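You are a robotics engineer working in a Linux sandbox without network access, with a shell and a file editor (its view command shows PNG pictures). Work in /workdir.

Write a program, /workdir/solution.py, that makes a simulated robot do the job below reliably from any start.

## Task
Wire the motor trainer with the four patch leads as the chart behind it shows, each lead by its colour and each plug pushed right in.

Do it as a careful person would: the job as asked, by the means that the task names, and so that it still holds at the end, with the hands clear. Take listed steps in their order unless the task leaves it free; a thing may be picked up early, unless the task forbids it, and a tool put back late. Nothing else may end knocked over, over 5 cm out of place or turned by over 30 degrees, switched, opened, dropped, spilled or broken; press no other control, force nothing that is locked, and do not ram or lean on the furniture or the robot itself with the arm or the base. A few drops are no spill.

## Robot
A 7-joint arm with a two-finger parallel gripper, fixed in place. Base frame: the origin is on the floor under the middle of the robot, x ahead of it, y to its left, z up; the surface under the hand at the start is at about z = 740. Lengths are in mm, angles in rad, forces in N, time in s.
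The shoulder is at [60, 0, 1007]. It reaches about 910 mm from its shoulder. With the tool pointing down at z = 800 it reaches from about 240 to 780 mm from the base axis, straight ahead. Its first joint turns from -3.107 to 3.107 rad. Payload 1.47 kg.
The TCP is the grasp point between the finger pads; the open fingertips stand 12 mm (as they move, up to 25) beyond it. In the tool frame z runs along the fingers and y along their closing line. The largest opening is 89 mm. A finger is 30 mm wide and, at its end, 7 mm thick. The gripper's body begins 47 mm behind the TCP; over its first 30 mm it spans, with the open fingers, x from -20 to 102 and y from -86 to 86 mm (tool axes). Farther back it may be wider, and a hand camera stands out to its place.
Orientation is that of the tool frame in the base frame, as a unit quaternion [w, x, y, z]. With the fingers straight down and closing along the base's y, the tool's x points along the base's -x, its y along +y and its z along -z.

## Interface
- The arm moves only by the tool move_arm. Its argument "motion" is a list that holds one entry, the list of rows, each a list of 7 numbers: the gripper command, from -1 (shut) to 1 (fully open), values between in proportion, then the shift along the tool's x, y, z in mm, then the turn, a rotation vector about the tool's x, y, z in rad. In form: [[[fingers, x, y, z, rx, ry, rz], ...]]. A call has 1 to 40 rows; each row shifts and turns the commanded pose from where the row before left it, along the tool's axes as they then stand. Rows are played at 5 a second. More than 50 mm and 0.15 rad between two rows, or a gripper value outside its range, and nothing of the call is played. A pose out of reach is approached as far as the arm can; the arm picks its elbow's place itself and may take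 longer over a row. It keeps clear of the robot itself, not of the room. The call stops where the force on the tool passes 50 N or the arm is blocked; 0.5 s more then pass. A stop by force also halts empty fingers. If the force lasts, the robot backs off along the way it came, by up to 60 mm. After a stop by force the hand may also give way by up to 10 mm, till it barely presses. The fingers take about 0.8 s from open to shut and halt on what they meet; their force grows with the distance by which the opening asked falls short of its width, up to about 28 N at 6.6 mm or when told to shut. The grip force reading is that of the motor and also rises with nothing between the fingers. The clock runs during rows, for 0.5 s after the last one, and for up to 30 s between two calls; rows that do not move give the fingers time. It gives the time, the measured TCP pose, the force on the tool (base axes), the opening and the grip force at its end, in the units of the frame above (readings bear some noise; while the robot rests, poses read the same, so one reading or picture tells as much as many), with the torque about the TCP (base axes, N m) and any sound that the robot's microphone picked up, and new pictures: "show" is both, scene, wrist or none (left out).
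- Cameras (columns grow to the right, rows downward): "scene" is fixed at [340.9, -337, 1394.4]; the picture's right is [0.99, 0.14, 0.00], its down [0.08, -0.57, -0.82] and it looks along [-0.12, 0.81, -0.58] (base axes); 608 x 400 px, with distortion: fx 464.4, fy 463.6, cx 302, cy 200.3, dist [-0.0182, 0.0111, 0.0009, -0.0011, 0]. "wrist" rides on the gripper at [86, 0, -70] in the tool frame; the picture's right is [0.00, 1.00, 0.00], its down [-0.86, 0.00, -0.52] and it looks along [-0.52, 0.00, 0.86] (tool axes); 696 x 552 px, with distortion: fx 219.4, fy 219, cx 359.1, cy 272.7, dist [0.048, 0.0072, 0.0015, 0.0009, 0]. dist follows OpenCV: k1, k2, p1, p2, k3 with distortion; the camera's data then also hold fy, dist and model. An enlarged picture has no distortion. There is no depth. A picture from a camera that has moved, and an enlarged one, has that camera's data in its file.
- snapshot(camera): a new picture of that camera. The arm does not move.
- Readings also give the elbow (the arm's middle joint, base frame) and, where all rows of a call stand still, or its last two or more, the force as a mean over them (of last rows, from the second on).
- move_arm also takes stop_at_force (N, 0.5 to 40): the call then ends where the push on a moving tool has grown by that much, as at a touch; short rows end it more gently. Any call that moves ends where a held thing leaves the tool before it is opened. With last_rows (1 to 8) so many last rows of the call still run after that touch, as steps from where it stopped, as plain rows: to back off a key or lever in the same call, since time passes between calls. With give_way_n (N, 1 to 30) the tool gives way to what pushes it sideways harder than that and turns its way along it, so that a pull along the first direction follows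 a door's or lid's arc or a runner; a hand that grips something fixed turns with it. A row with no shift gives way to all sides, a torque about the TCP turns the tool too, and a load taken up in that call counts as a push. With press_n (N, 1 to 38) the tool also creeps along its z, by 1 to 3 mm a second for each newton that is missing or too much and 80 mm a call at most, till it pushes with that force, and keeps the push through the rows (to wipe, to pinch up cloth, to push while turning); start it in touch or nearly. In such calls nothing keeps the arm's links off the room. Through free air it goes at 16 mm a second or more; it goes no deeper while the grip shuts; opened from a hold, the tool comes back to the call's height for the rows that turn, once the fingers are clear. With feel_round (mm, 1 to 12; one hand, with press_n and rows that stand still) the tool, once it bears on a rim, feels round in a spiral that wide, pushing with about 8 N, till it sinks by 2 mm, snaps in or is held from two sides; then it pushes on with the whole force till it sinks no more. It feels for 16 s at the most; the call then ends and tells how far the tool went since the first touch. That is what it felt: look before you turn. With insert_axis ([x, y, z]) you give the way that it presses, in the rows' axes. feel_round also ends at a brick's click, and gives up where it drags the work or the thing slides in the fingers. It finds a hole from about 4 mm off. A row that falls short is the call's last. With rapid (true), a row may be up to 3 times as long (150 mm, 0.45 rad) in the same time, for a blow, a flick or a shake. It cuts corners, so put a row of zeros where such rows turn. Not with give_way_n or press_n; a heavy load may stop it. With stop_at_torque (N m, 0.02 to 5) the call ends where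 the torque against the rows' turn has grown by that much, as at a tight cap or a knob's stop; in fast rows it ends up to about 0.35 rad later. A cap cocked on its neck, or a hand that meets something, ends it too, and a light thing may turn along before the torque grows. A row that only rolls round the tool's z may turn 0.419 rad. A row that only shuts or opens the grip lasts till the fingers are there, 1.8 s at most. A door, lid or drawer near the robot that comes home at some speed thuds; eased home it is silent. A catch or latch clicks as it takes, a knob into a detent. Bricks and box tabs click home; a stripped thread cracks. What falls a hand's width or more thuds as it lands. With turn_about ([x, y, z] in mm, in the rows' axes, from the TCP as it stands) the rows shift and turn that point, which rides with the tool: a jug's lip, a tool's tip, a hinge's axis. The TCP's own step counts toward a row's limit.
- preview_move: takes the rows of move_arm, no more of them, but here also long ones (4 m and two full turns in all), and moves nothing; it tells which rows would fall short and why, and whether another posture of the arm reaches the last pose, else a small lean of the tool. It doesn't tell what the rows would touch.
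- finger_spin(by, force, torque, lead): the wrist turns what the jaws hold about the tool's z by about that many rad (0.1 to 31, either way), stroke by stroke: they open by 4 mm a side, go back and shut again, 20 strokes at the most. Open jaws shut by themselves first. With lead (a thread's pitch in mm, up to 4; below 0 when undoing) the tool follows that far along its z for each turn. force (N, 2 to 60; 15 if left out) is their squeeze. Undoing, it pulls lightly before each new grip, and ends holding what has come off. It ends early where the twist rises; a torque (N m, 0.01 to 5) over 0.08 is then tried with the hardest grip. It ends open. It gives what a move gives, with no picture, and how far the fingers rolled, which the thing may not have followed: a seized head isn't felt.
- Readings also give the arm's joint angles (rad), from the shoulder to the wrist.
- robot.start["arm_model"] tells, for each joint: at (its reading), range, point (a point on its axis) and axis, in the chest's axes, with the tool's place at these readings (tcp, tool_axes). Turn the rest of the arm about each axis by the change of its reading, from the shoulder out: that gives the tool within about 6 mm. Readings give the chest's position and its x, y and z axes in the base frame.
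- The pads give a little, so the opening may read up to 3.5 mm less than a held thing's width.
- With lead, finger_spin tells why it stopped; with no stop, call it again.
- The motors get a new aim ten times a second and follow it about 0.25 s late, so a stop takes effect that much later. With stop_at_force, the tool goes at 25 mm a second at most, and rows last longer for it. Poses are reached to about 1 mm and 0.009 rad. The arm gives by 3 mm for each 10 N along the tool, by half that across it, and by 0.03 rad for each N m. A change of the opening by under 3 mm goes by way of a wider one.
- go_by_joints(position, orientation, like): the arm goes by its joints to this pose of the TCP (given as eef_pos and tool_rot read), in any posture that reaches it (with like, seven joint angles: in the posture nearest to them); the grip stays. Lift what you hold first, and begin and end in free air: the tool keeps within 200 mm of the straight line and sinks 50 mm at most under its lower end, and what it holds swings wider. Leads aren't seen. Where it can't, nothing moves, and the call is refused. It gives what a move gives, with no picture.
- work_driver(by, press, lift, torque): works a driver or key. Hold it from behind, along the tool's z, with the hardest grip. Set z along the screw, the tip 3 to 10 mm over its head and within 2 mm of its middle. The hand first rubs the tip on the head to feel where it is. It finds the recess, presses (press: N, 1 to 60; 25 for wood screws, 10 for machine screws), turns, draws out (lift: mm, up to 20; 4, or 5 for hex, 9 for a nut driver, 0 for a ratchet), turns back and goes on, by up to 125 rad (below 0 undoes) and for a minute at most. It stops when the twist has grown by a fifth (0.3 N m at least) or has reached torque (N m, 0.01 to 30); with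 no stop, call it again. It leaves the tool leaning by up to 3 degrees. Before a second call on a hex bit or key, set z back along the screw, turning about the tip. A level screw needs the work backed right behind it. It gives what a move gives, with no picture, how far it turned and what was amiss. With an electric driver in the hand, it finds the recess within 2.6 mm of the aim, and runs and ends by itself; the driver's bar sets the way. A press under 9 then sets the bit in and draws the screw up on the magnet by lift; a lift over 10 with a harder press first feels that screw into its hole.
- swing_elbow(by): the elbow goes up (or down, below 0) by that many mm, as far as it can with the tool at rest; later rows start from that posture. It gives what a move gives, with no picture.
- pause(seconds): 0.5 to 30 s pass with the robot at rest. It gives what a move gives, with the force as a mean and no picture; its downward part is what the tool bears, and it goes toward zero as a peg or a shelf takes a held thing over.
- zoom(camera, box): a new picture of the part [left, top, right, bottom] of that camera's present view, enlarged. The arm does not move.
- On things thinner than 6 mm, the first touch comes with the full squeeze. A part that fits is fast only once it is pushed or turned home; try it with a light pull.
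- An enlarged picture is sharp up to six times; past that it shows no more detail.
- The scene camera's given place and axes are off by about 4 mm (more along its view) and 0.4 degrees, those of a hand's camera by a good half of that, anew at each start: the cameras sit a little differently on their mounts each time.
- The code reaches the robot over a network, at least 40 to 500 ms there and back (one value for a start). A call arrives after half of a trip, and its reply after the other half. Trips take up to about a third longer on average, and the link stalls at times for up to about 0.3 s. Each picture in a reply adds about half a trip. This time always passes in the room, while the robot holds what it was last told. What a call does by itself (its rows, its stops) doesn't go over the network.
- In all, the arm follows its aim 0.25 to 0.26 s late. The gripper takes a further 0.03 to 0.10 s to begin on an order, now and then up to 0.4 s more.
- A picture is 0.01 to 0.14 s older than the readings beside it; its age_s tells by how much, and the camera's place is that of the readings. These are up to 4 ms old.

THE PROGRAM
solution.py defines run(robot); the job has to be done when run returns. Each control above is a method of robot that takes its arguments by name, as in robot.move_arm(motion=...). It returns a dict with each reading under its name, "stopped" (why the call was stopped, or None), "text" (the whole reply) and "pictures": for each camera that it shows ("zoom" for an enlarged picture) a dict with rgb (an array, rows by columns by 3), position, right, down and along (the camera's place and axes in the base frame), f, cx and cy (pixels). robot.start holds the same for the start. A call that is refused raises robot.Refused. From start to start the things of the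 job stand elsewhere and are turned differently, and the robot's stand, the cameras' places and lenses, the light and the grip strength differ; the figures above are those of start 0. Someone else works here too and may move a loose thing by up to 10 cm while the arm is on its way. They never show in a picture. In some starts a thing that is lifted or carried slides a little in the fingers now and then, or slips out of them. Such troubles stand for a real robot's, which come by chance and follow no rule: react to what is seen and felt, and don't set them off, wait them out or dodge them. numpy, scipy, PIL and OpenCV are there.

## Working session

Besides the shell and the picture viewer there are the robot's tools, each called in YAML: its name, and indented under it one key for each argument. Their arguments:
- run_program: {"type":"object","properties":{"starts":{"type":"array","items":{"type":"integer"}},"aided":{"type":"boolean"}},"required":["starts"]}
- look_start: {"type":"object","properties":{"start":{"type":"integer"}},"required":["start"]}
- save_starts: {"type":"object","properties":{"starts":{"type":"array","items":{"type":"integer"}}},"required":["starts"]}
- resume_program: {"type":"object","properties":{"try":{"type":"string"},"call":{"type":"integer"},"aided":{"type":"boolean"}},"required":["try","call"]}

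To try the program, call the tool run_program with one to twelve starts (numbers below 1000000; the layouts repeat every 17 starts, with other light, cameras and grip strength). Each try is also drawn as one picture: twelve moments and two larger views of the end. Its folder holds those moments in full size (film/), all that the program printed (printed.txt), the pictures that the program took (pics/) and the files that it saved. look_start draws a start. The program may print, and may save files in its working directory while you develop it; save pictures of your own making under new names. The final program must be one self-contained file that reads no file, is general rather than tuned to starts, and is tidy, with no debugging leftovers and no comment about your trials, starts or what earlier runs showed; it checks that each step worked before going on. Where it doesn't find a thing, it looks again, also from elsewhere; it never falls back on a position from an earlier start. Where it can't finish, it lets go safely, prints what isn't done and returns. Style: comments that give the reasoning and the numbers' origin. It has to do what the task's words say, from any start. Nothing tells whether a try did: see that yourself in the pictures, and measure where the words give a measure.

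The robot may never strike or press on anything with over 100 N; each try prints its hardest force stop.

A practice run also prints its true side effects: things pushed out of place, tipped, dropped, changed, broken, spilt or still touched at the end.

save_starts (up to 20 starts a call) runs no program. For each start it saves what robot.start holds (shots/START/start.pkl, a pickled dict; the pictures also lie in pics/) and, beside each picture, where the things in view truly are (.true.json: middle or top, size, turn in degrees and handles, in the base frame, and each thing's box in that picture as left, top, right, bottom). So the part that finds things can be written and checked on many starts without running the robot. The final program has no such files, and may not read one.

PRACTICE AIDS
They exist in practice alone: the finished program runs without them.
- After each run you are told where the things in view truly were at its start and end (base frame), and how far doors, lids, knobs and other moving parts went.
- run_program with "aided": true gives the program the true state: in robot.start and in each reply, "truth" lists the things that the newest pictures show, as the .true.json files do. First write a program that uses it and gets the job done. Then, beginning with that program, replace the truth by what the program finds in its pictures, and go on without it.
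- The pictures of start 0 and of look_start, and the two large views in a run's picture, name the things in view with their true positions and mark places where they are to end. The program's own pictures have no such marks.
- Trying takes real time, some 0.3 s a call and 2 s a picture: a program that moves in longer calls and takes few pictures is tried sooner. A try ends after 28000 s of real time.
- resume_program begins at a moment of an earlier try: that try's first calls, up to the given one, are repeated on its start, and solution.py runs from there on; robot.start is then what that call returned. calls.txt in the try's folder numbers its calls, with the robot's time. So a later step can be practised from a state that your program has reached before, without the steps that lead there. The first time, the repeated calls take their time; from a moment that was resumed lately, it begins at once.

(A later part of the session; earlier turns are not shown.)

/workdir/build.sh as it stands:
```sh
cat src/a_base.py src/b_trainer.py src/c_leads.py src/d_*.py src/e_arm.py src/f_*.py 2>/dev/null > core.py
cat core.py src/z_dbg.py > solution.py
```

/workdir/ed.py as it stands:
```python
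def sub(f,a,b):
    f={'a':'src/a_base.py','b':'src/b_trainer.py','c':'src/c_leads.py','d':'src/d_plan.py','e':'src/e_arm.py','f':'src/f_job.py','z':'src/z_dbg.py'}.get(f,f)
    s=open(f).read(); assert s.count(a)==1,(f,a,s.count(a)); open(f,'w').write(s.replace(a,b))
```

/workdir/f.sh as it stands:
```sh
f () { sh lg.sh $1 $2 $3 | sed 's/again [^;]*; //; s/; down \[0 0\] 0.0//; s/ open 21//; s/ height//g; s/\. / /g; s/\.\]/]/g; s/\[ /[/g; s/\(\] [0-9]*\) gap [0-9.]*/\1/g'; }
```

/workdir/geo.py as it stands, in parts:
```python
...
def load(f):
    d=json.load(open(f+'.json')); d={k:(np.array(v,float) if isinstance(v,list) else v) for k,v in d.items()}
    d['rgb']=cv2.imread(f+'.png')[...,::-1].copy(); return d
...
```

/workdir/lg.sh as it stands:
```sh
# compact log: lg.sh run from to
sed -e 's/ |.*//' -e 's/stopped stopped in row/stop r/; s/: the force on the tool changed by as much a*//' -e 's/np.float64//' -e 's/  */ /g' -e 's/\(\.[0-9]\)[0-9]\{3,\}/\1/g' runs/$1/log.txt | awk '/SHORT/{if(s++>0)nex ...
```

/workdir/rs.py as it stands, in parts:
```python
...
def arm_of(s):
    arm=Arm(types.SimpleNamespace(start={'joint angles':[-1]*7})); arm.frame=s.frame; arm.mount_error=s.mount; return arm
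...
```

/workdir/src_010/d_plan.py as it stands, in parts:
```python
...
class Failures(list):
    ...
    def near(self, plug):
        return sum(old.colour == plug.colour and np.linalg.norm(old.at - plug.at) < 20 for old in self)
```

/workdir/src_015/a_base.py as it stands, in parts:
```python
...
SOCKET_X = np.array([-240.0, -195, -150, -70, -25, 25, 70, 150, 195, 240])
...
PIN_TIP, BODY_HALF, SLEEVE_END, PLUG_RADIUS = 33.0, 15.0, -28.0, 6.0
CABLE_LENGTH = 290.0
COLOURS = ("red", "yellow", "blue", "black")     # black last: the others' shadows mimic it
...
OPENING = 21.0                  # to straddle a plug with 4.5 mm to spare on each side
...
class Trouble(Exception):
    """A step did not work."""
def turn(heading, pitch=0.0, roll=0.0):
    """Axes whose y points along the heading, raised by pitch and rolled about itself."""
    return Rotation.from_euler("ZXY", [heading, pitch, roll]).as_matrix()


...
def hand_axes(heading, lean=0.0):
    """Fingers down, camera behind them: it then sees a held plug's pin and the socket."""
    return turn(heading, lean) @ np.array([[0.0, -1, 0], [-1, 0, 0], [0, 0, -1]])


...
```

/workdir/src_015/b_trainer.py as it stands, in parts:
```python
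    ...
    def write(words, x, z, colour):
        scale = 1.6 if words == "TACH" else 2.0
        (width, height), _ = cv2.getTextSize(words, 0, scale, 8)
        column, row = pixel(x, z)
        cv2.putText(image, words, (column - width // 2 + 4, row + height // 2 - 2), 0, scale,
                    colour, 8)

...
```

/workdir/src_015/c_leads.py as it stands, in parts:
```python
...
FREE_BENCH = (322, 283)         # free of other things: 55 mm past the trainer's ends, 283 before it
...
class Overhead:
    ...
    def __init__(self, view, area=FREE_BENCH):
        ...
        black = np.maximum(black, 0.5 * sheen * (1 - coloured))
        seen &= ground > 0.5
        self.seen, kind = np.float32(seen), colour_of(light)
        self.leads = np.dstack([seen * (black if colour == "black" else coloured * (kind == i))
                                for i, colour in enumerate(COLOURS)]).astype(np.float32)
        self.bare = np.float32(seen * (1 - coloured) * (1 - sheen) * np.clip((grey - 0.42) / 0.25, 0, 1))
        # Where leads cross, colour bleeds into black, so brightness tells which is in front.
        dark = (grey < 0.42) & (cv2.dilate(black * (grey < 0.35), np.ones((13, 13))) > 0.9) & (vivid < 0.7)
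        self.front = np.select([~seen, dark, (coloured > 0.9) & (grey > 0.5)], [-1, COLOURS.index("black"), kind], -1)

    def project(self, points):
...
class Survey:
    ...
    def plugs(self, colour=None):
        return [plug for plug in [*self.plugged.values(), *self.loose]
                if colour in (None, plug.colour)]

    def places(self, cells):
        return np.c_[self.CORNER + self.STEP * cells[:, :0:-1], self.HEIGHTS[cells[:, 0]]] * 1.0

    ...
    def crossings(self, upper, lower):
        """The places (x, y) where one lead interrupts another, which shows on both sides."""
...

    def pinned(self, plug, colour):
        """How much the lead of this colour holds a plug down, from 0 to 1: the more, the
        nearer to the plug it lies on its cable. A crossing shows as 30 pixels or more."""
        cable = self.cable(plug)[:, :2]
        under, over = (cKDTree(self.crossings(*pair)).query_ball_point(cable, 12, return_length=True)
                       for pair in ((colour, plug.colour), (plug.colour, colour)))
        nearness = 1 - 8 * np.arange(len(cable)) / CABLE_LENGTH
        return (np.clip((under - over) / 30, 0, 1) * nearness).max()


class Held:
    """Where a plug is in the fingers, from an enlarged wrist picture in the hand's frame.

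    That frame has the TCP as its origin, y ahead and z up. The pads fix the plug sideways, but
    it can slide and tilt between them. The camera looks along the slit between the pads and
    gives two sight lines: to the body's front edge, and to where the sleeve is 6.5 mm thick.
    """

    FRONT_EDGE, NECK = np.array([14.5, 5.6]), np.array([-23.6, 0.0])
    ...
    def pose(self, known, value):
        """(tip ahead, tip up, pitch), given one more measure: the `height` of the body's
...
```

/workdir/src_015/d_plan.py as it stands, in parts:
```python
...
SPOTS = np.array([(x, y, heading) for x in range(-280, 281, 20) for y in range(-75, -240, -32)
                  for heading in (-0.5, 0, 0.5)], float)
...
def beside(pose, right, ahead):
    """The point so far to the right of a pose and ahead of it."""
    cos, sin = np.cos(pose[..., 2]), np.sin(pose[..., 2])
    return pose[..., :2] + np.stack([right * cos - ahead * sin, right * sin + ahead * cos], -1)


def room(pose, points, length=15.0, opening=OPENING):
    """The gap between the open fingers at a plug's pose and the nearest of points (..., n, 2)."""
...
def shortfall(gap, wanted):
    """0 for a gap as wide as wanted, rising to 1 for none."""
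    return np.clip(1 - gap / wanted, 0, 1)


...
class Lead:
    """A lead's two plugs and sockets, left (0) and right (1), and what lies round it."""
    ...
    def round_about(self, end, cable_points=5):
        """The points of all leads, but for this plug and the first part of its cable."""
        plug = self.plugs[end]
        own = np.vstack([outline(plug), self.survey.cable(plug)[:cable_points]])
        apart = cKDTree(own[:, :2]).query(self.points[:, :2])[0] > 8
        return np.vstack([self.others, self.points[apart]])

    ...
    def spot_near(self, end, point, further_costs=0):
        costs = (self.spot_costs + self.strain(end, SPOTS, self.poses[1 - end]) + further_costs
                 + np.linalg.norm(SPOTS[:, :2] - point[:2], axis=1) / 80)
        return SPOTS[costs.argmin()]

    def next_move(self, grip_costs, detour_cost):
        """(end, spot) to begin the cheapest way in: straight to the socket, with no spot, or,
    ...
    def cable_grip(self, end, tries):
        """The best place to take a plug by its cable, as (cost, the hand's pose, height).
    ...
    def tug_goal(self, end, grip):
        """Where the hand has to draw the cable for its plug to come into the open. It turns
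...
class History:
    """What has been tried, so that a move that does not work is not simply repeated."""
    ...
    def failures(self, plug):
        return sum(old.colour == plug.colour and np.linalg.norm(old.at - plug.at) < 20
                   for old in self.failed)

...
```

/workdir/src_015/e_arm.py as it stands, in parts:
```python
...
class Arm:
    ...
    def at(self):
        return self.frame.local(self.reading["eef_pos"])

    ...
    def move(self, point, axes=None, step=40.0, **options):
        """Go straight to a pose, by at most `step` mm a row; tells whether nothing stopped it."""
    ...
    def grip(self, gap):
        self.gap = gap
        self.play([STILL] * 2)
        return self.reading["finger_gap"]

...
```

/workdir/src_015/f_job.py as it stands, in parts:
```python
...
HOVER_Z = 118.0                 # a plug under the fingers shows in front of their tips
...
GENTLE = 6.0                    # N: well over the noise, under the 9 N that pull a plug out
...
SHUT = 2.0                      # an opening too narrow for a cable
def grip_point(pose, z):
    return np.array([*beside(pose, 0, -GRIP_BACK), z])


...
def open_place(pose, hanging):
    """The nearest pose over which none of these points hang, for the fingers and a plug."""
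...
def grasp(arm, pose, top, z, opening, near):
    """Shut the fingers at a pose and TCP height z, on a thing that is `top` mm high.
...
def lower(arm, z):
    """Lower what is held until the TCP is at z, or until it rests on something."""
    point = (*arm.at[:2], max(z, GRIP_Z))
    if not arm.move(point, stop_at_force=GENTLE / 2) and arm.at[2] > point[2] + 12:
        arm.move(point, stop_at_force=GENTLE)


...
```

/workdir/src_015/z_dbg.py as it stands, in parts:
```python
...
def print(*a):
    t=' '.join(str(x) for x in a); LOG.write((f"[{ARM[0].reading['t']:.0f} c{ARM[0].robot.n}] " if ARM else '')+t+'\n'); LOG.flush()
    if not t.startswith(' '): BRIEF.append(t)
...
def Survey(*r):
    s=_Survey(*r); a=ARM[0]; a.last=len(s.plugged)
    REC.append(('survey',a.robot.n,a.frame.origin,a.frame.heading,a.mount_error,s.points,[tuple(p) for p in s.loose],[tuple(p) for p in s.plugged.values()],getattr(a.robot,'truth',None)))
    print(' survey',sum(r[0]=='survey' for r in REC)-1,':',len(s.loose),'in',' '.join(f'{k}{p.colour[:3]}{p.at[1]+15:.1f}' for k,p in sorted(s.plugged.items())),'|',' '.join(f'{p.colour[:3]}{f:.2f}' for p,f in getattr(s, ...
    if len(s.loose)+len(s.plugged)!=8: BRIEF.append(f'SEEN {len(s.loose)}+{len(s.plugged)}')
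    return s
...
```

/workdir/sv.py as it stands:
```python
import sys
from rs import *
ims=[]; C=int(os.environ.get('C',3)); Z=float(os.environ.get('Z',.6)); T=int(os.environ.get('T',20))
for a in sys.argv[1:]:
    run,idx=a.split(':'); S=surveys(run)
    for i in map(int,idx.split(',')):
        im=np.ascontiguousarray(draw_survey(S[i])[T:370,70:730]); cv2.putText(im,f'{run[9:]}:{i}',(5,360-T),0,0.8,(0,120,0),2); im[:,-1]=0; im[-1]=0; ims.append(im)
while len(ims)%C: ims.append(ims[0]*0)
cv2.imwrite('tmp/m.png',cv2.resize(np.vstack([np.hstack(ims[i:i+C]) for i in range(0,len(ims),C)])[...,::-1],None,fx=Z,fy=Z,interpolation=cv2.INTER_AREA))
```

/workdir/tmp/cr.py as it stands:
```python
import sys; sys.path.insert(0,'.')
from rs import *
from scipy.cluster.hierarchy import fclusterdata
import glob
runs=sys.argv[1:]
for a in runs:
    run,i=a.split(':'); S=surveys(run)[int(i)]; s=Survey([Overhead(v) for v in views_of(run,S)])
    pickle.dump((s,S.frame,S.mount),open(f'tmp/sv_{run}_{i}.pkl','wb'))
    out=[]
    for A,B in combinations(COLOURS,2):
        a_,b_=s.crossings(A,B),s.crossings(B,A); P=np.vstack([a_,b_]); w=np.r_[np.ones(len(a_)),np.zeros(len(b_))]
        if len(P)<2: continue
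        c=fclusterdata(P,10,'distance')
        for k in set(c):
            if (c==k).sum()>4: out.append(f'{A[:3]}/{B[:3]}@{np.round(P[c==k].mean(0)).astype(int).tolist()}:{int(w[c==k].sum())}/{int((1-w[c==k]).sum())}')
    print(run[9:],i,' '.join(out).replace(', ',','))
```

```bash
cd /workdir && python - <<'E'
from ed import sub
sub('c','''        self.front = np.select([~seen, dark, (coloured > 0.9) & (grey > 0.5)], [-1, COLOURS.index("black"), kind], -1)
''','''        purple = light[..., ::2].min(-1) > 1.3 * light[..., 1]
        self.front = np.select([~seen, dark, (coloured > 0.9) & (grey > 0.5) & ~purple],
                               [-1, COLOURS.index("black"), kind], -1)
''')
s=open('src/c_leads.py').read()
a=s.index('    def pinned'); b=s.index('class Held')
s=s[:a]+'''    def layering(self, plug, colour):
        """For each point of a plug's cable: 1 where the lead of this colour lies on it, -1
        where that lead lies under it, else 0. A crossing shows as 30 pixels or more."""
        cable = self.cable(plug)[:, :2]
        under, over = (cKDTree(self.crossings(*pair)).query_ball_point(cable, 22, return_length=True)
                       for pair in ((colour, plug.colour), (plug.colour, colour)))
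        meeting = cKDTree(self.points[colour][:, :2]).query(cable)[0] < 8
        return meeting * np.clip((under - over) / 30, -1, 1)

    def pinned(self, plug, colour):
        """How much the lead of this colour holds a plug down, from 0 to 1: the more, the
        nearer to the plug it lies on its cable."""
        layering = self.layering(plug, colour)
        return (layering * (1 - 8 * np.arange(len(layering)) / CABLE_LENGTH)).max(initial=0)


'''+s[b:]
open('src/c_leads.py','w').write(s)
E
sh build.sh
python tmp/cr.py $(for n in 34 35 36 37 38 39; do echo 014_start$n:0; done) 015_start43:2 015_start43:5 015_start45:8 015_start50:8 > tmp/o1 & python tmp/cr.py $(for n in $(seq 40 50); do echo 015_start$n:0; done) > tmp/o2; wait; cat tmp/o1 tmp/o2
cat > tmp/ly.py <<'E'
import sys; sys.path.insert(0,'.')
from rs import *
import time
for f in sorted(glob.glob('tmp/sv_*.pkl')):
    s,_,_=pickle.load(open(f,'rb')); out=[]; t=time.time()
    for p in s.loose:
        for c in COLOURS:
            if c!=p.colour:
                l=s.layering(p,c); k=np.flatnonzero(np.abs(l)>.3)
                k=[i for i in k if not (i-1 in k and l[i]*l[i-1]>0)]
                if len(k): out.append(f'{p.colour[:3]}{p.at[0]:.0f}/{c[:3]}:'+','.join(f'{i}{"U" if l[i]>0 else "O"}' for i in k))
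    print(f[16:-4],' '.join(out),round(time.time()-t,1))
E
python tmp/ly.py
```

```text
34 0 red/blu@[69,-214]:73/9
35 0 red/blu@[-69,-212]:0/34 red/bla@[-125,-183]:61/172 blu/bla@[-37,-274]:0/5
36 0 red/blu@[56,-216]:22/56 yel/bla@[256,-274]:0/18
37 0 red/bla@[-30,-70]:0/5 yel/bla@[134,-234]:0/5
38 0 red/bla@[-155,-215]:0/47
39 0 blu/bla@[120,-83]:0/6
43 2 red/blu@[60,-206]:37/117 red/bla@[-17,-107]:2/89
43 5 red/blu@[-48,-104]:14/0 red/blu@[-74,-131]:129/302 red/bla@[-156,-130]:15/0 red/bla@[-86,-139]:19/302 red/bla@[-46,-93]:5/0 blu/bla@[-7,-49]:12/0 blu/bla@[5,-37]:0/16
45 8 red/bla@[-75,-123]:353/344 red/bla@[-170,-114]:0/13 red/bla@[-183,-100]:0/12 red/bla@[-193,-111]:0/16 red/bla@[-202,-97]:0/18 yel/blu@[146,-121]:0/10 yel/blu@[174,-125]:0/114 yel/blu@[96,-115]:32/0 yel/blu@[82,-125]:17/0 yel/blu@[61,-141]:25/0 yel/blu@[68,-130]:44/0
50 8 red/bla@[-140,-156]:95/1 yel/blu@[163,-135]:108/0 yel/blu@[96,-116]:12/0 yel/blu@[83,-127]:5/0 yel/blu@[62,-142]:27/0 yel/blu@[69,-131]:34/0
40 0 red/blu@[71,-210]:67/0 blu/bla@[31,-114]:0/5
41 0 red/blu@[-7,-213]:58/11 red/blu@[-3,-143]:0/112 yel/blu@[74,-216]:120/0
42 0 red/bla@[-110,-88]:0/5 yel/blu@[55,-216]:99/0 yel/bla@[142,-239]:0/7
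43 0 red/blu@[60,-206]:35/128
44 0 red/blu@[84,-248]:78/1
45 0 red/bla@[-96,-217]:16/211 yel/blu@[139,-225]:18/91
46 0 red/blu@[43,-210]:86/18 red/bla@[-40,-99]:0/13 blu/bla@[82,-79]:0/19 blu/bla@[-9,-84]:0/23 blu/bla@[-22,-72]:5/0
47 0 red/blu@[25,-246]:49/16
48 0 red/bla@[-152,-212]:9/92 yel/blu@[167,-208]:17/89 blu/bla@[105,-84]:0/7
49 0 red/blu@[89,-179]:97/0
50 0 red/bla@[-140,-157]:81/0 red/bla@[-226,-187]:92/112 blu/bla@[-49,-247]:0/30
34_0 red65/blu:12O red-25/blu:25O blu98/red:17U blu8/red:18U 1.0
35_0 red-126/blu:20U red-126/bla:6O,10U red-43/blu:17U red-43/bla:25U,31O blu12/red:31O blu-77/red:7O bla-171/red:6U,10O bla-254/red:25O,32U 0.9
36_0 red68/blu:9U red-21/blu:28U blu107/red:16O blu18/red:20O 0.9
37_0  0.8
38_0 red-207/bla:20U red-117/bla:16U bla-149/red:4O 0.8
39_0  1.0
40_0 red-22/blu:29O red82/blu:8O blu25/red:11U blu111/red:25U 1.0
41_0 red-117/blu:20O,30U red-33/blu:5U,16O yel143/blu:28O yel49/blu:8O blu98/red:24U,32O blu98/yel:10U blu14/red:2O,13U blu14/yel:26U 1.0
42_0 yel73/blu:1O blu33/yel:10U blu122/yel:26U 0.9
43_0 red-24/blu:20U red65/blu:14U blu15/red:18O blu105/red:17O 1.1
43_2 red64/blu:15U red-24/blu:20U blu15/red:18O blu105/red:17O 0.9
43_3 red-98/blu:22U red-98/bla:5O red65/blu:14U red65/bla:31O blu15/red:14O blu105/red:22O 0.8
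43_5 blu83/red:26O blu-0/red:5U,9O 0.5
44_0 red68/blu:10O blu111/red:16U blu21/red:20U 0.8
45_0 red-42/bla:8U,12U red-121/bla:23U,29U yel145/blu:11U yel233/blu:24U blu92/yel:10O blu185/yel:24O bla-88/red:0O 0.8
45_8 bla-58/red:0U,1O,29O 0.1
46_0 red-39/blu:24O red51/blu:12O blu81/red:18U blu-9/red:18U 1.0
47_0 red75/blu:15O red-13/blu:21O blu33/red:9U 1.0
48_0 red-209/bla:18U red-119/bla:19U yel165/blu:0U blu196/yel:9O blu110/yel:26O bla-147/red:0O 0.8
49_0 red78/blu:2O blu3/red:23U blu93/red:12U 1.0
50_0 red-121/bla:4O,7O,20U,25U,27O red-210/bla:9O,11O,12U,30O bla-168/red:5U bla-255/red:4U,8O,31U 1.0
50_8 bla-168/red:5U bla-254/red:32U 0.3
```

```bash
cd /workdir && python - <<'E'
from ed import sub
sub('a','from itertools import','from functools import lru_cache\nfrom itertools import')
sub('c','''    def crossings(self, upper, lower):''','''    @lru_cache(maxsize=12)
    def crossings(self, upper, lower):''')
sub('d','''def loop_between(''','''def passes_over(points, start, ends):
    """For each of the ends (n, 2 or 3), whether the straight way there crosses the points."""
    way = start[:2] + np.multiply.outer(np.linspace(0, 1, 50), ends[:, :2] - start[:2])
    return cKDTree(points[:, :2]).query(way)[0].min(0) < 5


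def loop_between(''')
sub('d','''        """A cable follows when it is pulled, but buckles when its plug is moved backward."""
        x, y, _ = self.poses[end]
        return (self.spot_costs + np.maximum(y - 20 - SPOTS[:, 1], 0) / 40
                + 9 * (np.hypot(SPOTS[:, 0] - x, SPOTS[:, 1] - y) < 35))
''','''        """A cable follows when it is pulled, but buckles when its plug is moved backward.
        Carried over a lead that lies on its cable, a plug is pulled back by that lead."""
        x, y, _ = pose = self.poses[end]
        hooks = sum(passes_over(self.survey.points[other], pose, SPOTS) for other in COLOURS
                    if other != self.colour and self.survey.pinned(self.plugs[end], other) > PINNED)
        return (self.spot_costs + np.maximum(y - 20 - SPOTS[:, 1], 0) / 40 + 3 * hooks
                + 9 * (np.hypot(SPOTS[:, 0] - x, SPOTS[:, 1] - y) < 35))
''')
sub('d','''TUG_POINTS = 20 ''','''PINNED = 0.25                   # a crossing at a cable's middle gives 0.5, see Survey.pinned
TUG_POINTS = 20 ''')
sub('d','''        off_bench = (np.abs(grip[:2] + shifts) > np.subtract(FREE_BENCH, 20)).any(1)
        spot = self.spot_near(end, pose, 9 * off_bench + 9 * (grip[1] + shifts[:, 1] > -90)
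                              + 4 * shortfall(shifts @ away / np.linalg.norm(away), 45))
''','''        places = grip[:2] + shifts
        barred = (np.abs(places) > np.subtract(FREE_BENCH, 20)).any(1) | (places[:, 1] > -90)
        if self.plugs[1 - end].socket is not None:
            # The rest of the cable has to reach its socket, with 40 mm to spare for bends.
            rest = CABLE_LENGTH - (np.linalg.norm(away) + SLEEVE_END) - 40
            barred |= np.linalg.norm(places - beside(self.poses[1 - end], 0, SLEEVE_END), axis=1) > rest
        spot = self.spot_near(end, pose, 9 * barred
                              + 2 * passes_over(self.others[self.others[:, 2] > 14], grip, places)
                              + 4 * shortfall(shifts @ away / np.linalg.norm(away), 45))
''')
sub('d','''def cost_of_order(survey, early, late):''','''def span_between(first, second):
    """How far apart the loops of two leads hang in the end; 0 if they overlap."""
    (a, b), (c, d) = SOCKET_X[first.sockets], SOCKET_X[second.sockets]
    return max(0, c - b, a - d)


def cost_of_order(survey, early, late):''')
sub('d','''    # Lifting a lead drags along one that lies on it.
    cost = 4.5 * max(survey.pinned(early.plugs[end], late.colour) for end in early.free_ends)
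''','''    # Lifting a lead drags along one that lies on it and hooks it: the wider the span, the tighter.
    pinned = max(survey.pinned(early.plugs[end], late.colour) for end in early.free_ends)
    cost = 4.5 * pinned + (pinned > PINNED) * span_between(early, late) / 45
''')
sub('d','''def plan(survey, leads, history):
    """The next move as (lead, end, spot). A lead that is begun is finished first, if it can be."""
''','''def unhooking(survey, leads, history):
    """The move that parts two loose leads that are hooked together and would end up taut.

    The plug whose cable passes first over the other lead and then under it is lifted back
    over that lead, to between its plugs. The other lead then lies on top.
    """
    for lead, other in permutations(leads, 2):
        if span_between(lead, other) and len(other.free_ends) == 2 and not history.detours[lead.colour]:
            for end in lead.free_ends:
                layering = np.round(survey.layering(lead.plugs[end], other.colour))
                over, under = np.flatnonzero(layering < 0), np.flatnonzero(layering > 0)
                if len(over) and len(under) and over[0] < min(under[0], len(layering) / 3):
                    middle = (other.poses[0] + other.poses[1])[:2] / 2
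                    off_middle = np.linalg.norm(SPOTS[:, :2] - middle, axis=1)
                    return lead, end, lead.spot_near(end, middle, off_middle / 15)
    return None


def plan(survey, leads, history):
    """The next move as (lead, end, spot). A lead that is begun is finished first, if it can be."""
''')
sub('d','''    return lead, *lead.next_move(''','''    history.begun = lead.colour
    return lead, *lead.next_move(''')
sub('f','''    lead, end, spot = plan(survey, unplugged, history) if unplugged else proud[0]
    history.begun, tries = lead.colour, history.failures(lead.plugs[end])
''','''    if unplugged:
        lead, end, spot = unhooking(survey, unplugged, history) or plan(survey, unplugged, history)
    else:
        lead, end, spot = proud[0]
    tries = history.failures(lead.plugs[end])
''')
sub('f','''def open_place(pose, hanging):
    """The nearest pose over which none of these points hang, for the fingers and a plug."""
''','''def open_place(pose, hanging, goal):
    """The nearest pose over which none of these points hang, for the fingers and a plug. Of
    a cable's two sides the one toward the goal is better, since the plug need not cross it."""
''')
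sub('f','''             + 4 * shortfall(room(places, hanging, opening=SHUT), 5)''','''             + np.abs(places[:, 0] - goal[0]) / 75
             + 4 * shortfall(room(places, hanging, opening=SHUT), 5)''')
sub('f','def grasp(arm, pose, top, z, opening, near):','def grasp(arm, pose, top, z, opening, near, goal):')
sub('f','''    place, axes = open_place(pose, near[near[:, 2] > max(top - 2, 11)]), hand_axes(pose[2])
''','''    hanging = near[:, 2] > max(top - 2, 11)
    place, axes = open_place(pose, near[hanging], goal), hand_axes(pose[2])
''')
sub('f','''    arm.grip(opening)
    arm.move(grip_point(pose, z), axes, step=3, stop_at_force=GENTLE)
    if arm.at[2] > z + 5:
        raise Trouble("something lies under the fingertips")
''','''    # A cable that is eased aside may take the thing along, so the fingers open wider, if
    # they have the room, and follow it when a tip comes down on it.
    right = turn(pose[2])[:, 0]
    aside = right * np.sign(np.round(right[:2] @ (pose - place)[:2]))
    arm.grip(opening + 8 * (aside.any() and room(pose, near[~hanging], opening=opening + 8) > 2))
    for shift in (0, 6, 12) if aside.any() else (0,):
        if shift:
            arm.move(grip_point(pose, over + 2) + shift * aside, axes, stop_at_force=GENTLE)
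        arm.move(grip_point(pose, z) + shift * aside, axes, step=3, stop_at_force=GENTLE)
        if arm.at[2] < z + 5:
            break
    else:
        raise Trouble("something lies under the fingertips")
''')
sub('f','''    way_up = grasp(arm, pose, height + PLUG_RADIUS + 20 * abs(np.sin(plug.pitch)), z, opening, near)
''','''    top = height + PLUG_RADIUS + 20 * abs(np.sin(plug.pitch))
    way_up = grasp(arm, pose, top, z, opening, near, lead.goals[end] if spot is None else spot)
''')
sub('f','''          lead.round_about(end, TUG_POINTS + 3))
    if arm''','''          lead.round_about(end, TUG_POINTS + 3), goal)
    if arm''')
sub('f','''          lead.round_about(end))
''','''          lead.round_about(end), pose)
''')
sub('f','''    arm.grip(max(arm.gap, OPENING))
    arm.move((*arm.at[:2], max(arm.at[2], HOVER_Z)), step=20)
    arm.gap = SHUT
''','''    """Open and rise. A bent cable can stay wedged between the pads, so they then shut to feel
    for it. If it is there, it is laid down again and they open wider."""
    z = arm.at[2]
    for opening in (max(arm.gap, OPENING), 45, 70):
        arm.grip(opening)
        risen = arm.move((*arm.at[:2], max(z + 25, HOVER_Z)), stop_at_force=GENTLE)
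        if risen and arm.grip(SHUT) < SHUT + 0.7:
            return
        print('  still held', risen, arm.reading["finger_gap"]) #DBG
        lower(arm, z + 10)
    raise Trouble("a lead hangs on the hand")
''')
E
sh build.sh
cat > tmp/pl2.py <<'E'
import sys; sys.path.insert(0,'.')
from rs import *
W=dict(red=[1,3],black=[2,4],yellow=[5,8],blue=[6,7])
for f in sorted(glob.glob('tmp/sv_*.pkl')):
    s,fr,mo=pickle.load(open(f,'rb')); arm=arm_of(types.SimpleNamespace(frame=fr,mount=mo))
    L=[l for l in (Lead(arm,s,c,W[c]) for c in COLOURS) if l.free_ends]
    u=unhooking(s,L,History()); l,e,sp=u or plan(s,L,History())
    print(f[16:-4],'UNHOOK' if u else '',l.colour,e,sp,' '.join(f'{a.colour[:3]}<{b.colour[:3]}:{cost_of_order(s,a,b):.1f}' for a,b in permutations(L,2) if cost_of_order(s,a,b)>0.05))
    if '45_8' in f: g=l.cable_grip(e,1)[1]; print(g,l.tug_goal(e,g))
E
python tmp/pl2.py
```

```text
34_0  black 0 None red<bla:2.4 yel<red:2.4 yel<blu:1.0 blu<red:6.5 blu<yel:0.2 blu<bla:2.0 bla<red:1.0
35_0  yellow 0 None red<blu:10.1 red<bla:4.7 blu<yel:3.0 bla<red:6.4 bla<blu:3.0
36_0  blue 1 None red<blu:6.5 red<bla:1.5 yel<red:3.1 yel<blu:1.5 blu<red:1.0 blu<yel:0.2 bla<red:1.0
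37_0  red 1 None yel<blu:0.2 bla<red:2.5
38_0  blue 1 None red<bla:5.0 yel<blu:0.7
39_0  red 1 None red<bla:2.0 yel<blu:1.5 blu<yel:0.3 bla<red:3.5
40_0  red 0 [-100.  -107.     0.5] red<bla:1.0 yel<red:3.1 yel<blu:1.0 blu<red:10.4 bla<red:1.0
41_0 UNHOOK blue 0 [-80.  -75.    0.5] red<blu:7.0 yel<blu:1.2 blu<red:6.0 blu<yel:5.5 bla<red:2.5
42_0  red 0 None red<bla:2.0 yel<blu:5.0 blu<yel:3.3 bla<red:2.0
43_0  blue 1 None red<blu:5.9 red<bla:2.7 yel<red:2.1 yel<blu:1.5 blu<red:1.5 bla<red:1.5
43_2  blue 1 None red<blu:5.7 yel<red:2.1 yel<blu:1.5 blu<red:1.5
43_3  blue 1 None red<blu:5.9 yel<red:2.1 yel<blu:1.5 blu<red:1.5
43_5  blue 1 None yel<blu:0.4
44_0  red 0 [-120. -107.    0.] yel<red:1.1 yel<blu:0.9 blu<red:7.1 bla<red:0.2
45_0  red 0 None red<bla:3.8 yel<blu:5.5 blu<yel:2.0 bla<red:6.6
45_8  black 1 None 
[-111.85714286 -178.57142857   -0.69825568] [-154.15647649 -219.27548786   -0.70265326]
46_0  red 0 [-120.  -75.    0.] red<blu:2.0 red<bla:2.7 yel<red:3.0 blu<red:5.9 bla<red:2.0 bla<blu:1.1
47_0  red 0 [-140. -107.    0.] red<blu:0.3 red<bla:2.5 yel<red:2.9 blu<red:10.6 blu<yel:2.5 bla<red:0.9 bla<blu:3.6
48_0  blue 0 None red<bla:2.3 yel<blu:7.5 blu<yel:0.3 bla<red:0.9
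49_0  black 1 [-100. -107.    0.] red<blu:4.0 red<bla:4.5 yel<red:1.5 yel<blu:0.6 blu<red:10.7
50_0  red 0 None red<bla:4.2 yel<blu:1.0 bla<red:4.4 bla<blu:3.1
50_8  black 1 None 
```

run_program:
  starts: [58,60,62,67,52,53]
  aided: true

```text
start 58: the program ran to its end; ended at 712 s after 293 calls; force stops 0; side effects: none; picture: runs/017_start58/film.png
truly, at the start (base frame, mm): red patch lead middle [275.0, 452.0, 744.0]; red patch plug middle [275.0, 563.0, 746.0], turned -24.0 degrees; red patch plug middle [356.0, 524.0, 746.0], turned -24.0 degrees; black patch lead middle [75.0, 582.0, 743.0]; black patch plug middle [168.0, 642.0, 746.0], turned -81.0 degrees; black patch plug middle [182.0, 553.0, 746.0], turned -81.0 degrees; yellow patch lead middle [367.0, 323.0, 744.0]; yellow patch plug middle [378.0, 430.0, 746.0], turned -34.0 degrees; yellow patch plug middle [466.0, 384.0, 746.0], turned -36.0 degrees; blue patch lead middle [316.0, 388.0, 743.0]; blue patch plug middle [379.0, 479.0, 746.0], turned -60.0 degrees; blue patch plug middle [423.0, 405.0, 746.0], turned -53.0 degrees; pocket multimeter middle [559.0, 132.0, 748.0], turned 43.0 degrees; servo carton middle [629.0, 202.0, 750.0], turned -41.0 degrees
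truly, at the end (base frame, mm): red patch lead middle [301.0, 550.0, 774.0]; red patch plug middle [279.0, 675.0, 782.0], turned -44.0 degrees; red patch plug middle [368.0, 586.0, 782.0], turned -43.0 degrees; black patch lead middle [293.0, 527.0, 766.0]; black patch plug middle [310.0, 643.0, 782.0], turned -45.0 degrees; black patch plug middle [399.0, 555.0, 782.0], turned -44.0 degrees; yellow patch lead middle [431.0, 397.0, 766.0]; yellow patch plug middle [434.0, 519.0, 782.0], turned -45.0 degrees; yellow patch plug middle [555.0, 399.0, 782.0], turned -45.0 degrees; blue patch lead middle [413.0, 458.0, 776.0]; blue patch plug middle [466.0, 488.0, 782.0], turned -46.0 degrees; blue patch plug middle [522.0, 431.0, 782.0], turned -47.0 degrees; wiring chart middle [574.0, 694.0, 915.0], turned -45.0 degrees
truly, parts that move: brown kit box inner wall turns from 90 (shut) to 0 (open) degrees: -0 at the start, -0 to -0 on the way, -0 at the end
blu-p; red3; red1; yel5; yel8; bla-p; bla-p; bla4; bla2; blu6; blu7; blue lead: something lies under the fingertips; blu7; All four leads are plugged in as the chart shows. END 8

start 60: the program ran to its end; ended at 723 s after 308 calls; force stops 0; side effects: none; picture: runs/017_start60/film.png
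truly, at the start (base frame, mm): red patch lead middle [262.0, 408.0, 743.0]; red patch plug middle [288.0, 514.0, 746.0], turned -38.0 degrees; red patch plug middle [361.0, 461.0, 746.0], turned -40.0 degrees; black patch lead middle [153.0, 531.0, 743.0]; black patch plug middle [203.0, 629.0, 746.0], turned -51.0 degrees; black patch plug middle [260.0, 560.0, 746.0], turned -51.0 degrees; yellow patch lead middle [399.0, 252.0, 743.0]; yellow patch plug middle [429.0, 358.0, 746.0], turned -40.0 degrees; yellow patch plug middle [498.0, 301.0, 746.0], turned -40.0 degrees; blue patch lead middle [287.0, 396.0, 744.0]; blue patch plug middle [328.0, 498.0, 746.0], turned -45.0 degrees; blue patch plug middle [391.0, 434.0, 746.0], turned -46.0 degrees; servo carton middle [559.0, 202.0, 750.0], turned -41.0 degrees; pocket multimeter middle [488.0, 132.0, 748.0], turned 43.0 degrees; jumper wire carton middle [626.0, 270.0, 748.0], turned -48.0 degrees; brown kit box inner wall middle [637.0, 131.0, 741.0], turned to -0.0 degrees (shut 90.0, open 0.0)
truly, at the end (base frame, mm): red patch lead middle [197.0, 553.0, 766.0]; red patch plug middle [208.0, 675.0, 782.0], turned -45.0 degrees; red patch plug middle [296.0, 586.0, 782.0], turned -45.0 degrees; black patch lead middle [215.0, 537.0, 764.0]; black patch plug middle [240.0, 643.0, 782.0], turned -45.0 degrees; black patch plug middle [328.0, 555.0, 782.0], turned -46.0 degrees; yellow patch lead middle [358.0, 393.0, 774.0]; yellow patch plug middle [364.0, 519.0, 782.0], turned -45.0 degrees; yellow patch plug middle [484.0, 399.0, 782.0], turned -45.0 degrees; blue patch lead middle [363.0, 383.0, 769.0]; blue patch plug middle [395.0, 487.0, 782.0], turned -45.0 degrees; blue patch plug middle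 [452.0, 431.0, 782.0], turned -45.0 degrees; wiring chart middle [503.0, 694.0, 915.0], turned -45.0 degrees
truly, parts that move: brown kit box inner wall turns from 90 (shut) to 0 (open) degrees: -0 at the start, -0 to -0 on the way, -0 at the end
blu7; blu6; bla2; bla4; red-p; red3; red lead: something lies under the fingertips; red-TUG; red-p; red1; red3; yel-p; yel8; yel5; All four leads are plugged in as the chart shows. END 8

start 62: the program ran to its end; ended at 539 s after 225 calls; force stops 0; side effects: none; picture: runs/017_start62/film.png
truly, at the start (base frame, mm): red patch lead middle [297.0, 368.0, 743.0]; red patch plug middle [375.0, 453.0, 746.0], turned -73.0 degrees; red patch plug middle [401.0, 367.0, 746.0], turned -73.0 degrees; black patch lead middle [187.0, 337.0, 743.0]; black patch plug middle [266.0, 414.0, 746.0], turned -70.0 degrees; black patch plug middle [297.0, 330.0, 746.0], turned -70.0 degrees; yellow patch lead middle [480.0, 136.0, 743.0]; yellow patch plug middle [531.0, 234.0, 746.0], turned -49.0 degrees; yellow patch plug middle [586.0, 165.0, 746.0], turned -50.0 degrees; blue patch lead middle [486.0, 156.0, 744.0]; blue patch plug middle [482.0, 262.0, 746.0], turned -28.0 degrees; blue patch plug middle [580.0, 229.0, 746.0], turned -30.0 degrees
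truly, at the end (base frame, mm): red patch lead middle [332.0, 417.0, 762.0]; red patch plug middle [350.0, 533.0, 782.0], turned -45.0 degrees; red patch plug middle [438.0, 445.0, 782.0], turned -45.0 degrees; black patch lead middle [356.0, 389.0, 768.0]; black patch plug middle [381.0, 502.0, 782.0], turned -45.0 degrees; black patch plug middle [470.0, 413.0, 782.0], turned -45.0 degrees; yellow patch lead middle [500.0, 252.0, 770.0]; yellow patch plug middle [505.0, 378.0, 782.0], turned -45.0 degrees; yellow patch plug middle [625.0, 258.0, 782.0], turned -45.0 degrees; blue patch lead middle [494.0, 248.0, 767.0]; blue patch plug middle [537.0, 346.0, 782.0], turned -45.0 degrees; blue patch plug middle [593.0, 290.0, 782.0], turned -45.0 degrees; wiring chart middle [645.0, 553.0, 915.0], turned -45.0 degrees
truly, parts that move: brown kit box inner wall turns from 90 (shut) to 0 (open) degrees: -0 at the start, -0 to -0 on the way, -0 at the end
red1; red3; blu6; blu7; yel8; yel5; bla2; bla4; black lead: the fingers did not close on the plug; bla4; All four leads are plugged in as the chart shows. END 8

start 67: the program ran to its end; ended at 640 s after 244 calls; force stops 0; side effects: none; picture: runs/017_start67/film.png
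truly, at the start (base frame, mm): red patch lead middle [364.0, 268.0, 746.0]; red patch plug middle [474.0, 295.0, 746.0], turned -97.0 degrees; red patch plug middle [453.0, 206.0, 746.0], turned -102.0 degrees; black patch lead middle [347.0, 260.0, 743.0]; black patch plug middle [429.0, 342.0, 746.0], turned -67.0 degrees; black patch plug middle [453.0, 254.0, 746.0], turned -67.0 degrees; yellow patch lead middle [365.0, -161.0, 743.0]; yellow patch plug middle [457.0, -99.0, 746.0], turned -80.0 degrees; yellow patch plug middle [472.0, -187.0, 746.0], turned -80.0 degrees; blue patch lead middle [323.0, 97.0, 743.0]; blue patch plug middle [429.0, 131.0, 746.0], turned -96.0 degrees; blue patch plug middle [419.0, 41.0, 746.0], turned -96.0 degrees; wiring chart middle [749.0, 93.0, 915.0], turned -90.0 degrees
truly, at the end (base frame, mm): red patch lead middle [429.0, 208.0, 766.0]; red patch plug middle [524.0, 280.0, 782.0], turned -90.0 degrees; red patch plug middle [524.0, 155.0, 782.0], turned -90.0 degrees; black patch lead middle [429.0, 185.0, 768.0]; black patch plug middle [525.0, 235.0, 782.0], turned -90.0 degrees; black patch plug middle [524.0, 110.0, 782.0], turned -90.0 degrees; yellow patch lead middle [431.0, -25.0, 771.0]; yellow patch plug middle [525.0, 60.0, 782.0], turned -90.0 degrees; yellow patch plug middle [524.0, -110.0, 782.0], turned -90.0 degrees; blue patch lead middle [425.0, -25.0, 766.0]; blue patch plug middle [524.0, 15.0, 782.0], turned -90.0 degrees; blue patch plug middle [524.0, -65.0, 782.0], turned -90.0 degrees; wiring chart middle [749.0, 93.0, 915.0], turned -90.0 degrees
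truly, parts that move: brown kit box inner wall turns from 90 (shut) to 0 (open) degrees: -0 at the start, -0 to -0 on the way, -0 at the end
red1; red3; blu-p; blu6; blu7; yel-p; yel8; yel5; bla4; bla2; All four leads are plugged in as the chart shows. END 8

start 52: the program ran to its end; ended at 583 s after 241 calls; force stops 0; side effects: none; picture: runs/017_start52/film.png
truly, at the start (base frame, mm): red patch lead middle [253.0, 418.0, 744.0]; red patch plug middle [288.0, 516.0, 746.0], turned -45.0 degrees; red patch plug middle [356.0, 466.0, 746.0], turned -43.0 degrees; black patch lead middle [175.0, 464.0, 745.0]; black patch plug middle [166.0, 578.0, 746.0], turned -20.0 degrees; black patch plug middle [248.0, 541.0, 746.0], turned -18.0 degrees; yellow patch lead middle [311.0, 233.0, 743.0]; yellow patch plug middle [361.0, 332.0, 746.0], turned -51.0 degrees; yellow patch plug middle [418.0, 262.0, 746.0], turned -51.0 degrees; blue patch lead middle [252.0, 335.0, 744.0]; blue patch plug middle [283.0, 442.0, 746.0], turned -39.0 degrees; blue patch plug middle [350.0, 382.0, 746.0], turned -41.0 degrees; servo carton middle [629.0, 132.0, 750.0], turned -41.0 degrees; wiring chart middle [578.0, 631.0, 915.0], turned -46.0 degrees; pocket multimeter middle [559.0, 61.0, 748.0], turned 43.0 degrees; jumper wire carton middle [696.0, 199.0, 748.0], turned -48.0 degrees
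truly, at the end (base frame, mm): red patch lead middle [254.0, 492.0, 765.0]; red patch plug middle [279.0, 604.0, 782.0], turned -45.0 degrees; red patch plug middle [367.0, 516.0, 782.0], turned -45.0 degrees; black patch lead middle [286.0, 459.0, 769.0]; black patch plug middle [311.0, 572.0, 782.0], turned -45.0 degrees; black patch plug middle [399.0, 484.0, 782.0], turned -45.0 degrees; yellow patch lead middle [429.0, 323.0, 768.0]; yellow patch plug middle [434.0, 449.0, 782.0], turned -45.0 degrees; yellow patch plug middle [554.0, 328.0, 782.0], turned -45.0 degrees; blue patch lead middle [424.0, 318.0, 769.0]; blue patch plug middle [466.0, 417.0, 782.0], turned -45.0 degrees; blue patch plug middle [523.0, 360.0, 782.0], turned -45.0 degrees; wiring chart middle [578.0, 631.0, 915.0], turned -46.0 degrees
truly, parts that move: brown kit box inner wall turns from 90 (shut) to 0 (open) degrees: -0 at the start, -0 to -0 on the way, -0 at the end
yel5; yel8; blu-p; blu6; blu7; red1; red3; bla-p; bla2; bla4; All four leads are plugged in as the chart shows. END 8

start 53: the program ran to its end; ended at 707 s after 294 calls; force stops 0; side effects: none; picture: runs/017_start53/film.png
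truly, at the start (base frame, mm): red patch lead middle [288.0, 392.0, 743.0]; red patch plug middle [340.0, 490.0, 746.0], turned -52.0 degrees; red patch plug middle [395.0, 418.0, 746.0], turned -52.0 degrees; black patch lead middle [142.0, 454.0, 743.0]; black patch plug middle [114.0, 561.0, 746.0], turned -10.0 degrees; black patch plug middle [203.0, 547.0, 746.0], turned -9.0 degrees; yellow patch lead middle [441.0, 213.0, 743.0]; yellow patch plug middle [418.0, 321.0, 746.0], turned -12.0 degrees; yellow patch plug middle [506.0, 302.0, 746.0], turned -12.0 degrees; blue patch lead middle [345.0, 394.0, 744.0]; blue patch plug middle [398.0, 492.0, 746.0], turned -52.0 degrees; blue patch plug middle [453.0, 420.0, 746.0], turned -52.0 degrees; pocket multimeter middle [559.0, 132.0, 748.0], turned 43.0 degrees; servo carton middle [629.0, 202.0, 750.0], turned -41.0 degrees; jumper wire carton middle [696.0, 270.0, 748.0], turned -48.0 degrees; brown kit box inner wall middle [708.0, 131.0, 741.0], turned to -0.0 degrees (shut 90.0, open 0.0)
truly, at the end (base frame, mm): red patch lead middle [254.0, 562.0, 769.0]; red patch plug middle [279.0, 675.0, 782.0], turned -45.0 degrees; red patch plug middle [367.0, 586.0, 782.0], turned -45.0 degrees; black patch lead middle [285.0, 531.0, 767.0]; black patch plug middle [310.0, 643.0, 782.0], turned -45.0 degrees; black patch plug middle [399.0, 555.0, 782.0], turned -45.0 degrees; yellow patch lead middle [429.0, 394.0, 770.0]; yellow patch plug middle [434.0, 519.0, 782.0], turned -45.0 degrees; yellow patch plug middle [555.0, 399.0, 782.0], turned -45.0 degrees; blue patch lead middle [424.0, 390.0, 766.0]; blue patch plug middle [466.0, 487.0, 782.0], turned -45.0 degrees; blue patch plug middle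 [523.0, 431.0, 782.0], turned -45.0 degrees; wiring chart middle [574.0, 694.0, 915.0], turned -45.0 degrees
truly, parts that move: brown kit box inner wall turns from 90 (shut) to 0 (open) degrees: -0 at the start, -0 to -0 on the way, -0 at the end
blu7; blu6; bla-p; bla2; bla4; red-p; red3; red1; yel8; yel5; yellow lead: something lies under the fingertips; yel-TUG; yel5; All four leads are plugged in as the chart shows. END 8
```

```bash
cd /workdir; . ./f.sh; f 017_start58 10 13 | cut -c1-400; f 017_start60 5 8| cut -c1-400; f 017_start62 7 8| cut -c1-400;  f 017_start53 9 10| cut -c1-400; C=5 Z=.45 T=80 python sv.py 017_start58:1,2,3,5,7,9,10,11,12,13 017_start60:4,5,6,7,8 017_start62:7,8 017_start53:9,10,11
```

```text
[596 c242] survey 10 : 1 in 1red0.0 2bla1.7 3red-0.2 4bla1.7 5yel-1.2 6blu0.6 8yel-0.9; MOVE blue [79 -118 5] -1.09 0.0 -> 7; down [48 -24] 2.7; room -13.4 z 30.5 open 18; stop r 4 [-0.3, -1.4, 2.9]; stop r 4 [-0.7, 0.1, 1.6]; stop r 4 [-0.8, -0.6, 3.5]; blue lead: something lies under the fingertips
[641 c262] survey 11 : 1 in 1red0.3 2bla1.4 3red-0.2 4bla1.6 5yel-0.7 6blu0.8 8yel-0.7; MOVE blue [71 -91 6] -0.86 -0.01 -> 7; down [42 12] 2.0; room -3.8 z 30.5 open 18; gap 13.1 z 31.1; inhand [-0.2 8.1 -24.1] 90; held [40.3 -26.3] -0.03; touch [-0.5 1.4 -0.1]; push [-0.7 19.6 -0.8] 1; still held True 2.9
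[709 c292] survey 12 : 0 in 1red-0.3 2bla1.8 3red0.3 4bla1.8 5yel-1.6 6blu0.2 7blu2.2 8yel-0.6; All four leads are plugged in as the chart shows.
[298 c131] survey 5 : 4 in 2bla0.6 4bla0.9 6blu0.5 7blu0.5; MOVE red [63 -57 5] -0.15 -0.02 -> 3; down [-21 -6] 2.2; room -13.4 z 30.5 open 18; stop r 5 [-4.4, 2.7, 1.6]; stop r 2 [-4.2, 4.4, -0.2]; stop r 6 [-4.7, 5.0, 2.4]; stop r 2 [-3.9, 4.4, 0.2]; stop r 7 [-5.5, 5.3, 1.1]; red lead: something lies under the fingertips
[341 c151] survey 6 : 4 in 2bla0.1 4bla0.9 6blu-0.9 7blu0.5; MOVE red [63 -57 5] -0.16 -0.02 -> 3; tug [54.8 -108.9 -0.1] 5 [31.9 -190.7 -0.1]; down [0 0] 0.3; room 14.7 z 25.5 open 15; gap 3.3 z 25.0; still held True 2.8
[395 c174] survey 7 : 4 in 2bla0.2 4bla0.4 6blu-1.2 7blu0.6; MOVE red [42 -138 5] -0.28 -0.03 -> [20 -107 -0.5]; down [0 0] 0.3; room 21.9 z 26.5; gap 12.0 z 27.5
[440 c193] survey 8 : 4 in 2bla0.1 4bla0.5 6blu-0.9 7blu0.6; MOVE red [-88 -88 5] -0.11 -0.02 -> 1; down [0 0] 1.4; room 18.5 z 26.5; gap 11.9 z 25.5; inhand [-0 6.9 -19.9] 90; held [37.6 -19.1] 0.01; touch [0.2 5.1 0.4]; push [-0.4 18.6 1.2] 1

[438 c179] survey 7 : 1 in 1red-0.3 2bla1.3 3red-0.2 5yel-1.2 6blu-0.1 7blu-0.0 8yel-1.2; MOVE black [-76 -108 5] -0.39 -0.04 -> 4; down [30 12] 1.3; room -14.7 z 30.5 open 18; gap 0.0 z 30.3; black lead: the fingers did not close on the plug
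[476 c196] survey 8 : 1 in 1red0.1 2bla0.2 3red0.3 5yel-1.3 6blu-0.2 7blu0.5 8yel-1.4; MOVE black [-89 -86 5] -0.3 -0.02 -> 4; down [-15 3] 1.5; room -14.5 z 30.5 open 18; stop r 5 [-0.4, -0.6, 1.2]; gap 12.1 z 30.0; inhand [0 18 -23.3] 89; held [50.3 -24.7] -0.02; touch [-0.3 7.9 -0.6]; push [-0.2 22.1 -0.7] 1

[542 c226] survey 9 : 1 in 1red-0.0 2bla1.2 3red-0.2 4bla1.2 6blu0.2 7blu0.2 8yel-0.9; MOVE yellow [118 -150 5] 0.72 -0.0 -> 5; down [-6 39] 2.3; room -8.5 z 30.5 open 29; stop r 4 [0.5, -0.3, 0.9]; stop r 4 [0.6, -0.5, 0.4]; stop r 4 [0.3, 0.1, 1.3]; yellow lead: something lies under the fingertips
[584 c246] survey 10 : 1 in 1red0.2 2bla1.1 3red-0.3 4bla1.6 6blu0.5 7blu0.5 8yel-1.2; MOVE yellow [111 -147 5] 0.98 0.02 -> 5; tug [160.1 -180.1 -2.2] 3 [69.5 -172.5 -2.2]; down [15 12] 1.9; room 8.6 z 25.5 open 15; gap 3.1 z 27.6; still held True 2.8
Traceback (most recent call last):
  File "/workdir/sv.py", line 7, in <module>
    im=np.ascontiguousarray(draw_survey(S[i])[T:370,70:730]); cv2.putText(im,f'{run[9:]}:{i}',(5,360-T),0,0.8,(0,120,0),2); im[:,-1]=0; im[-1]=0; ims.append(im)
                                        ~^^^
IndexError: list index out of range
```

View /workdir/tmp/m.png

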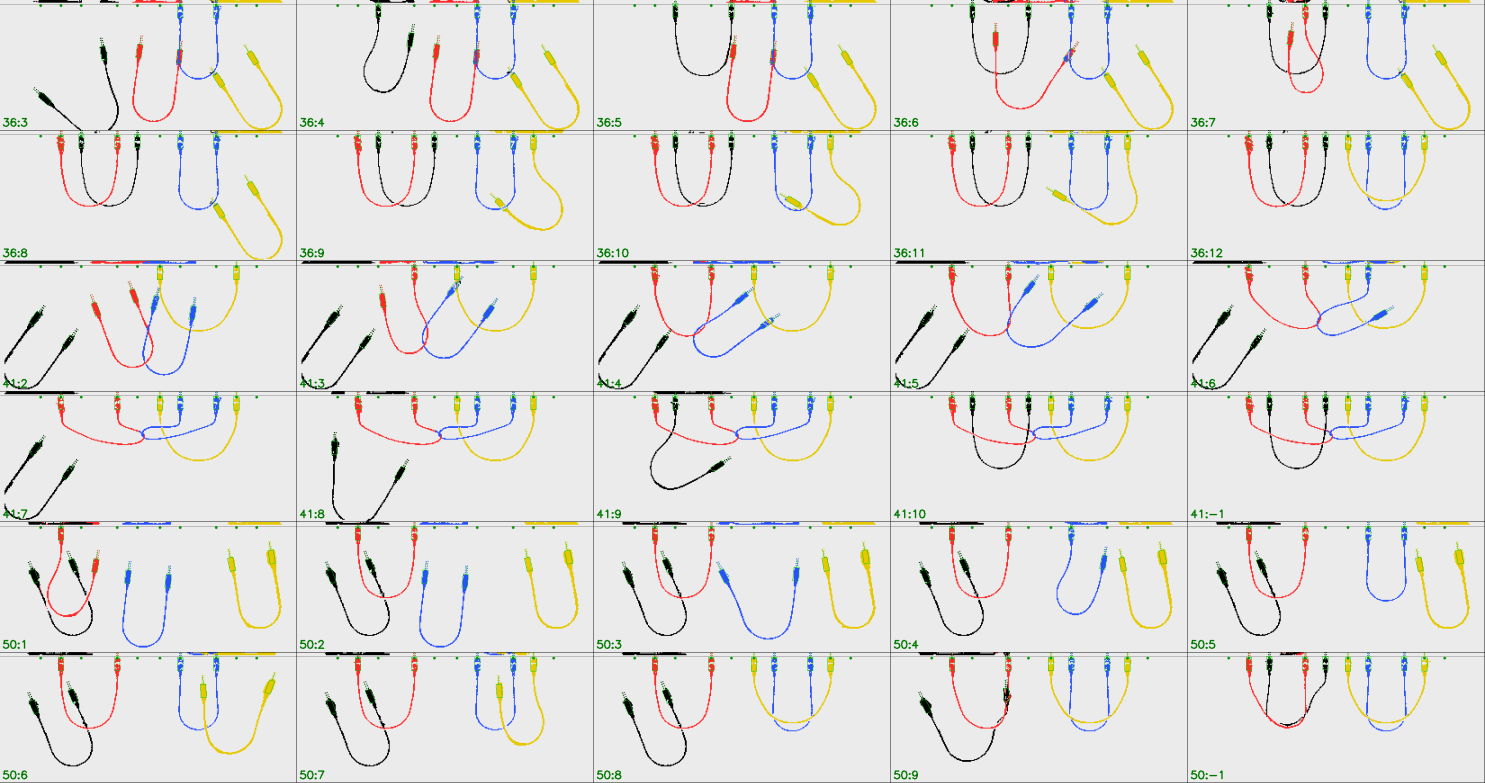

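```bash
cd /workdir && grep -h "still held" runs/017*/log.txt | awk '{print $6}' | sort | uniq -c; C=5 Z=.45 T=80 python sv.py 017_start58:1,2,3,5,7,8,9,10,11,12 017_start60:4,5,6,7,8 017_start62:7,8 017_start53:9,10,11
```

```text
      2 2.8
      1 2.9
      1 20.5
      1 20.7
      1 44.6
```

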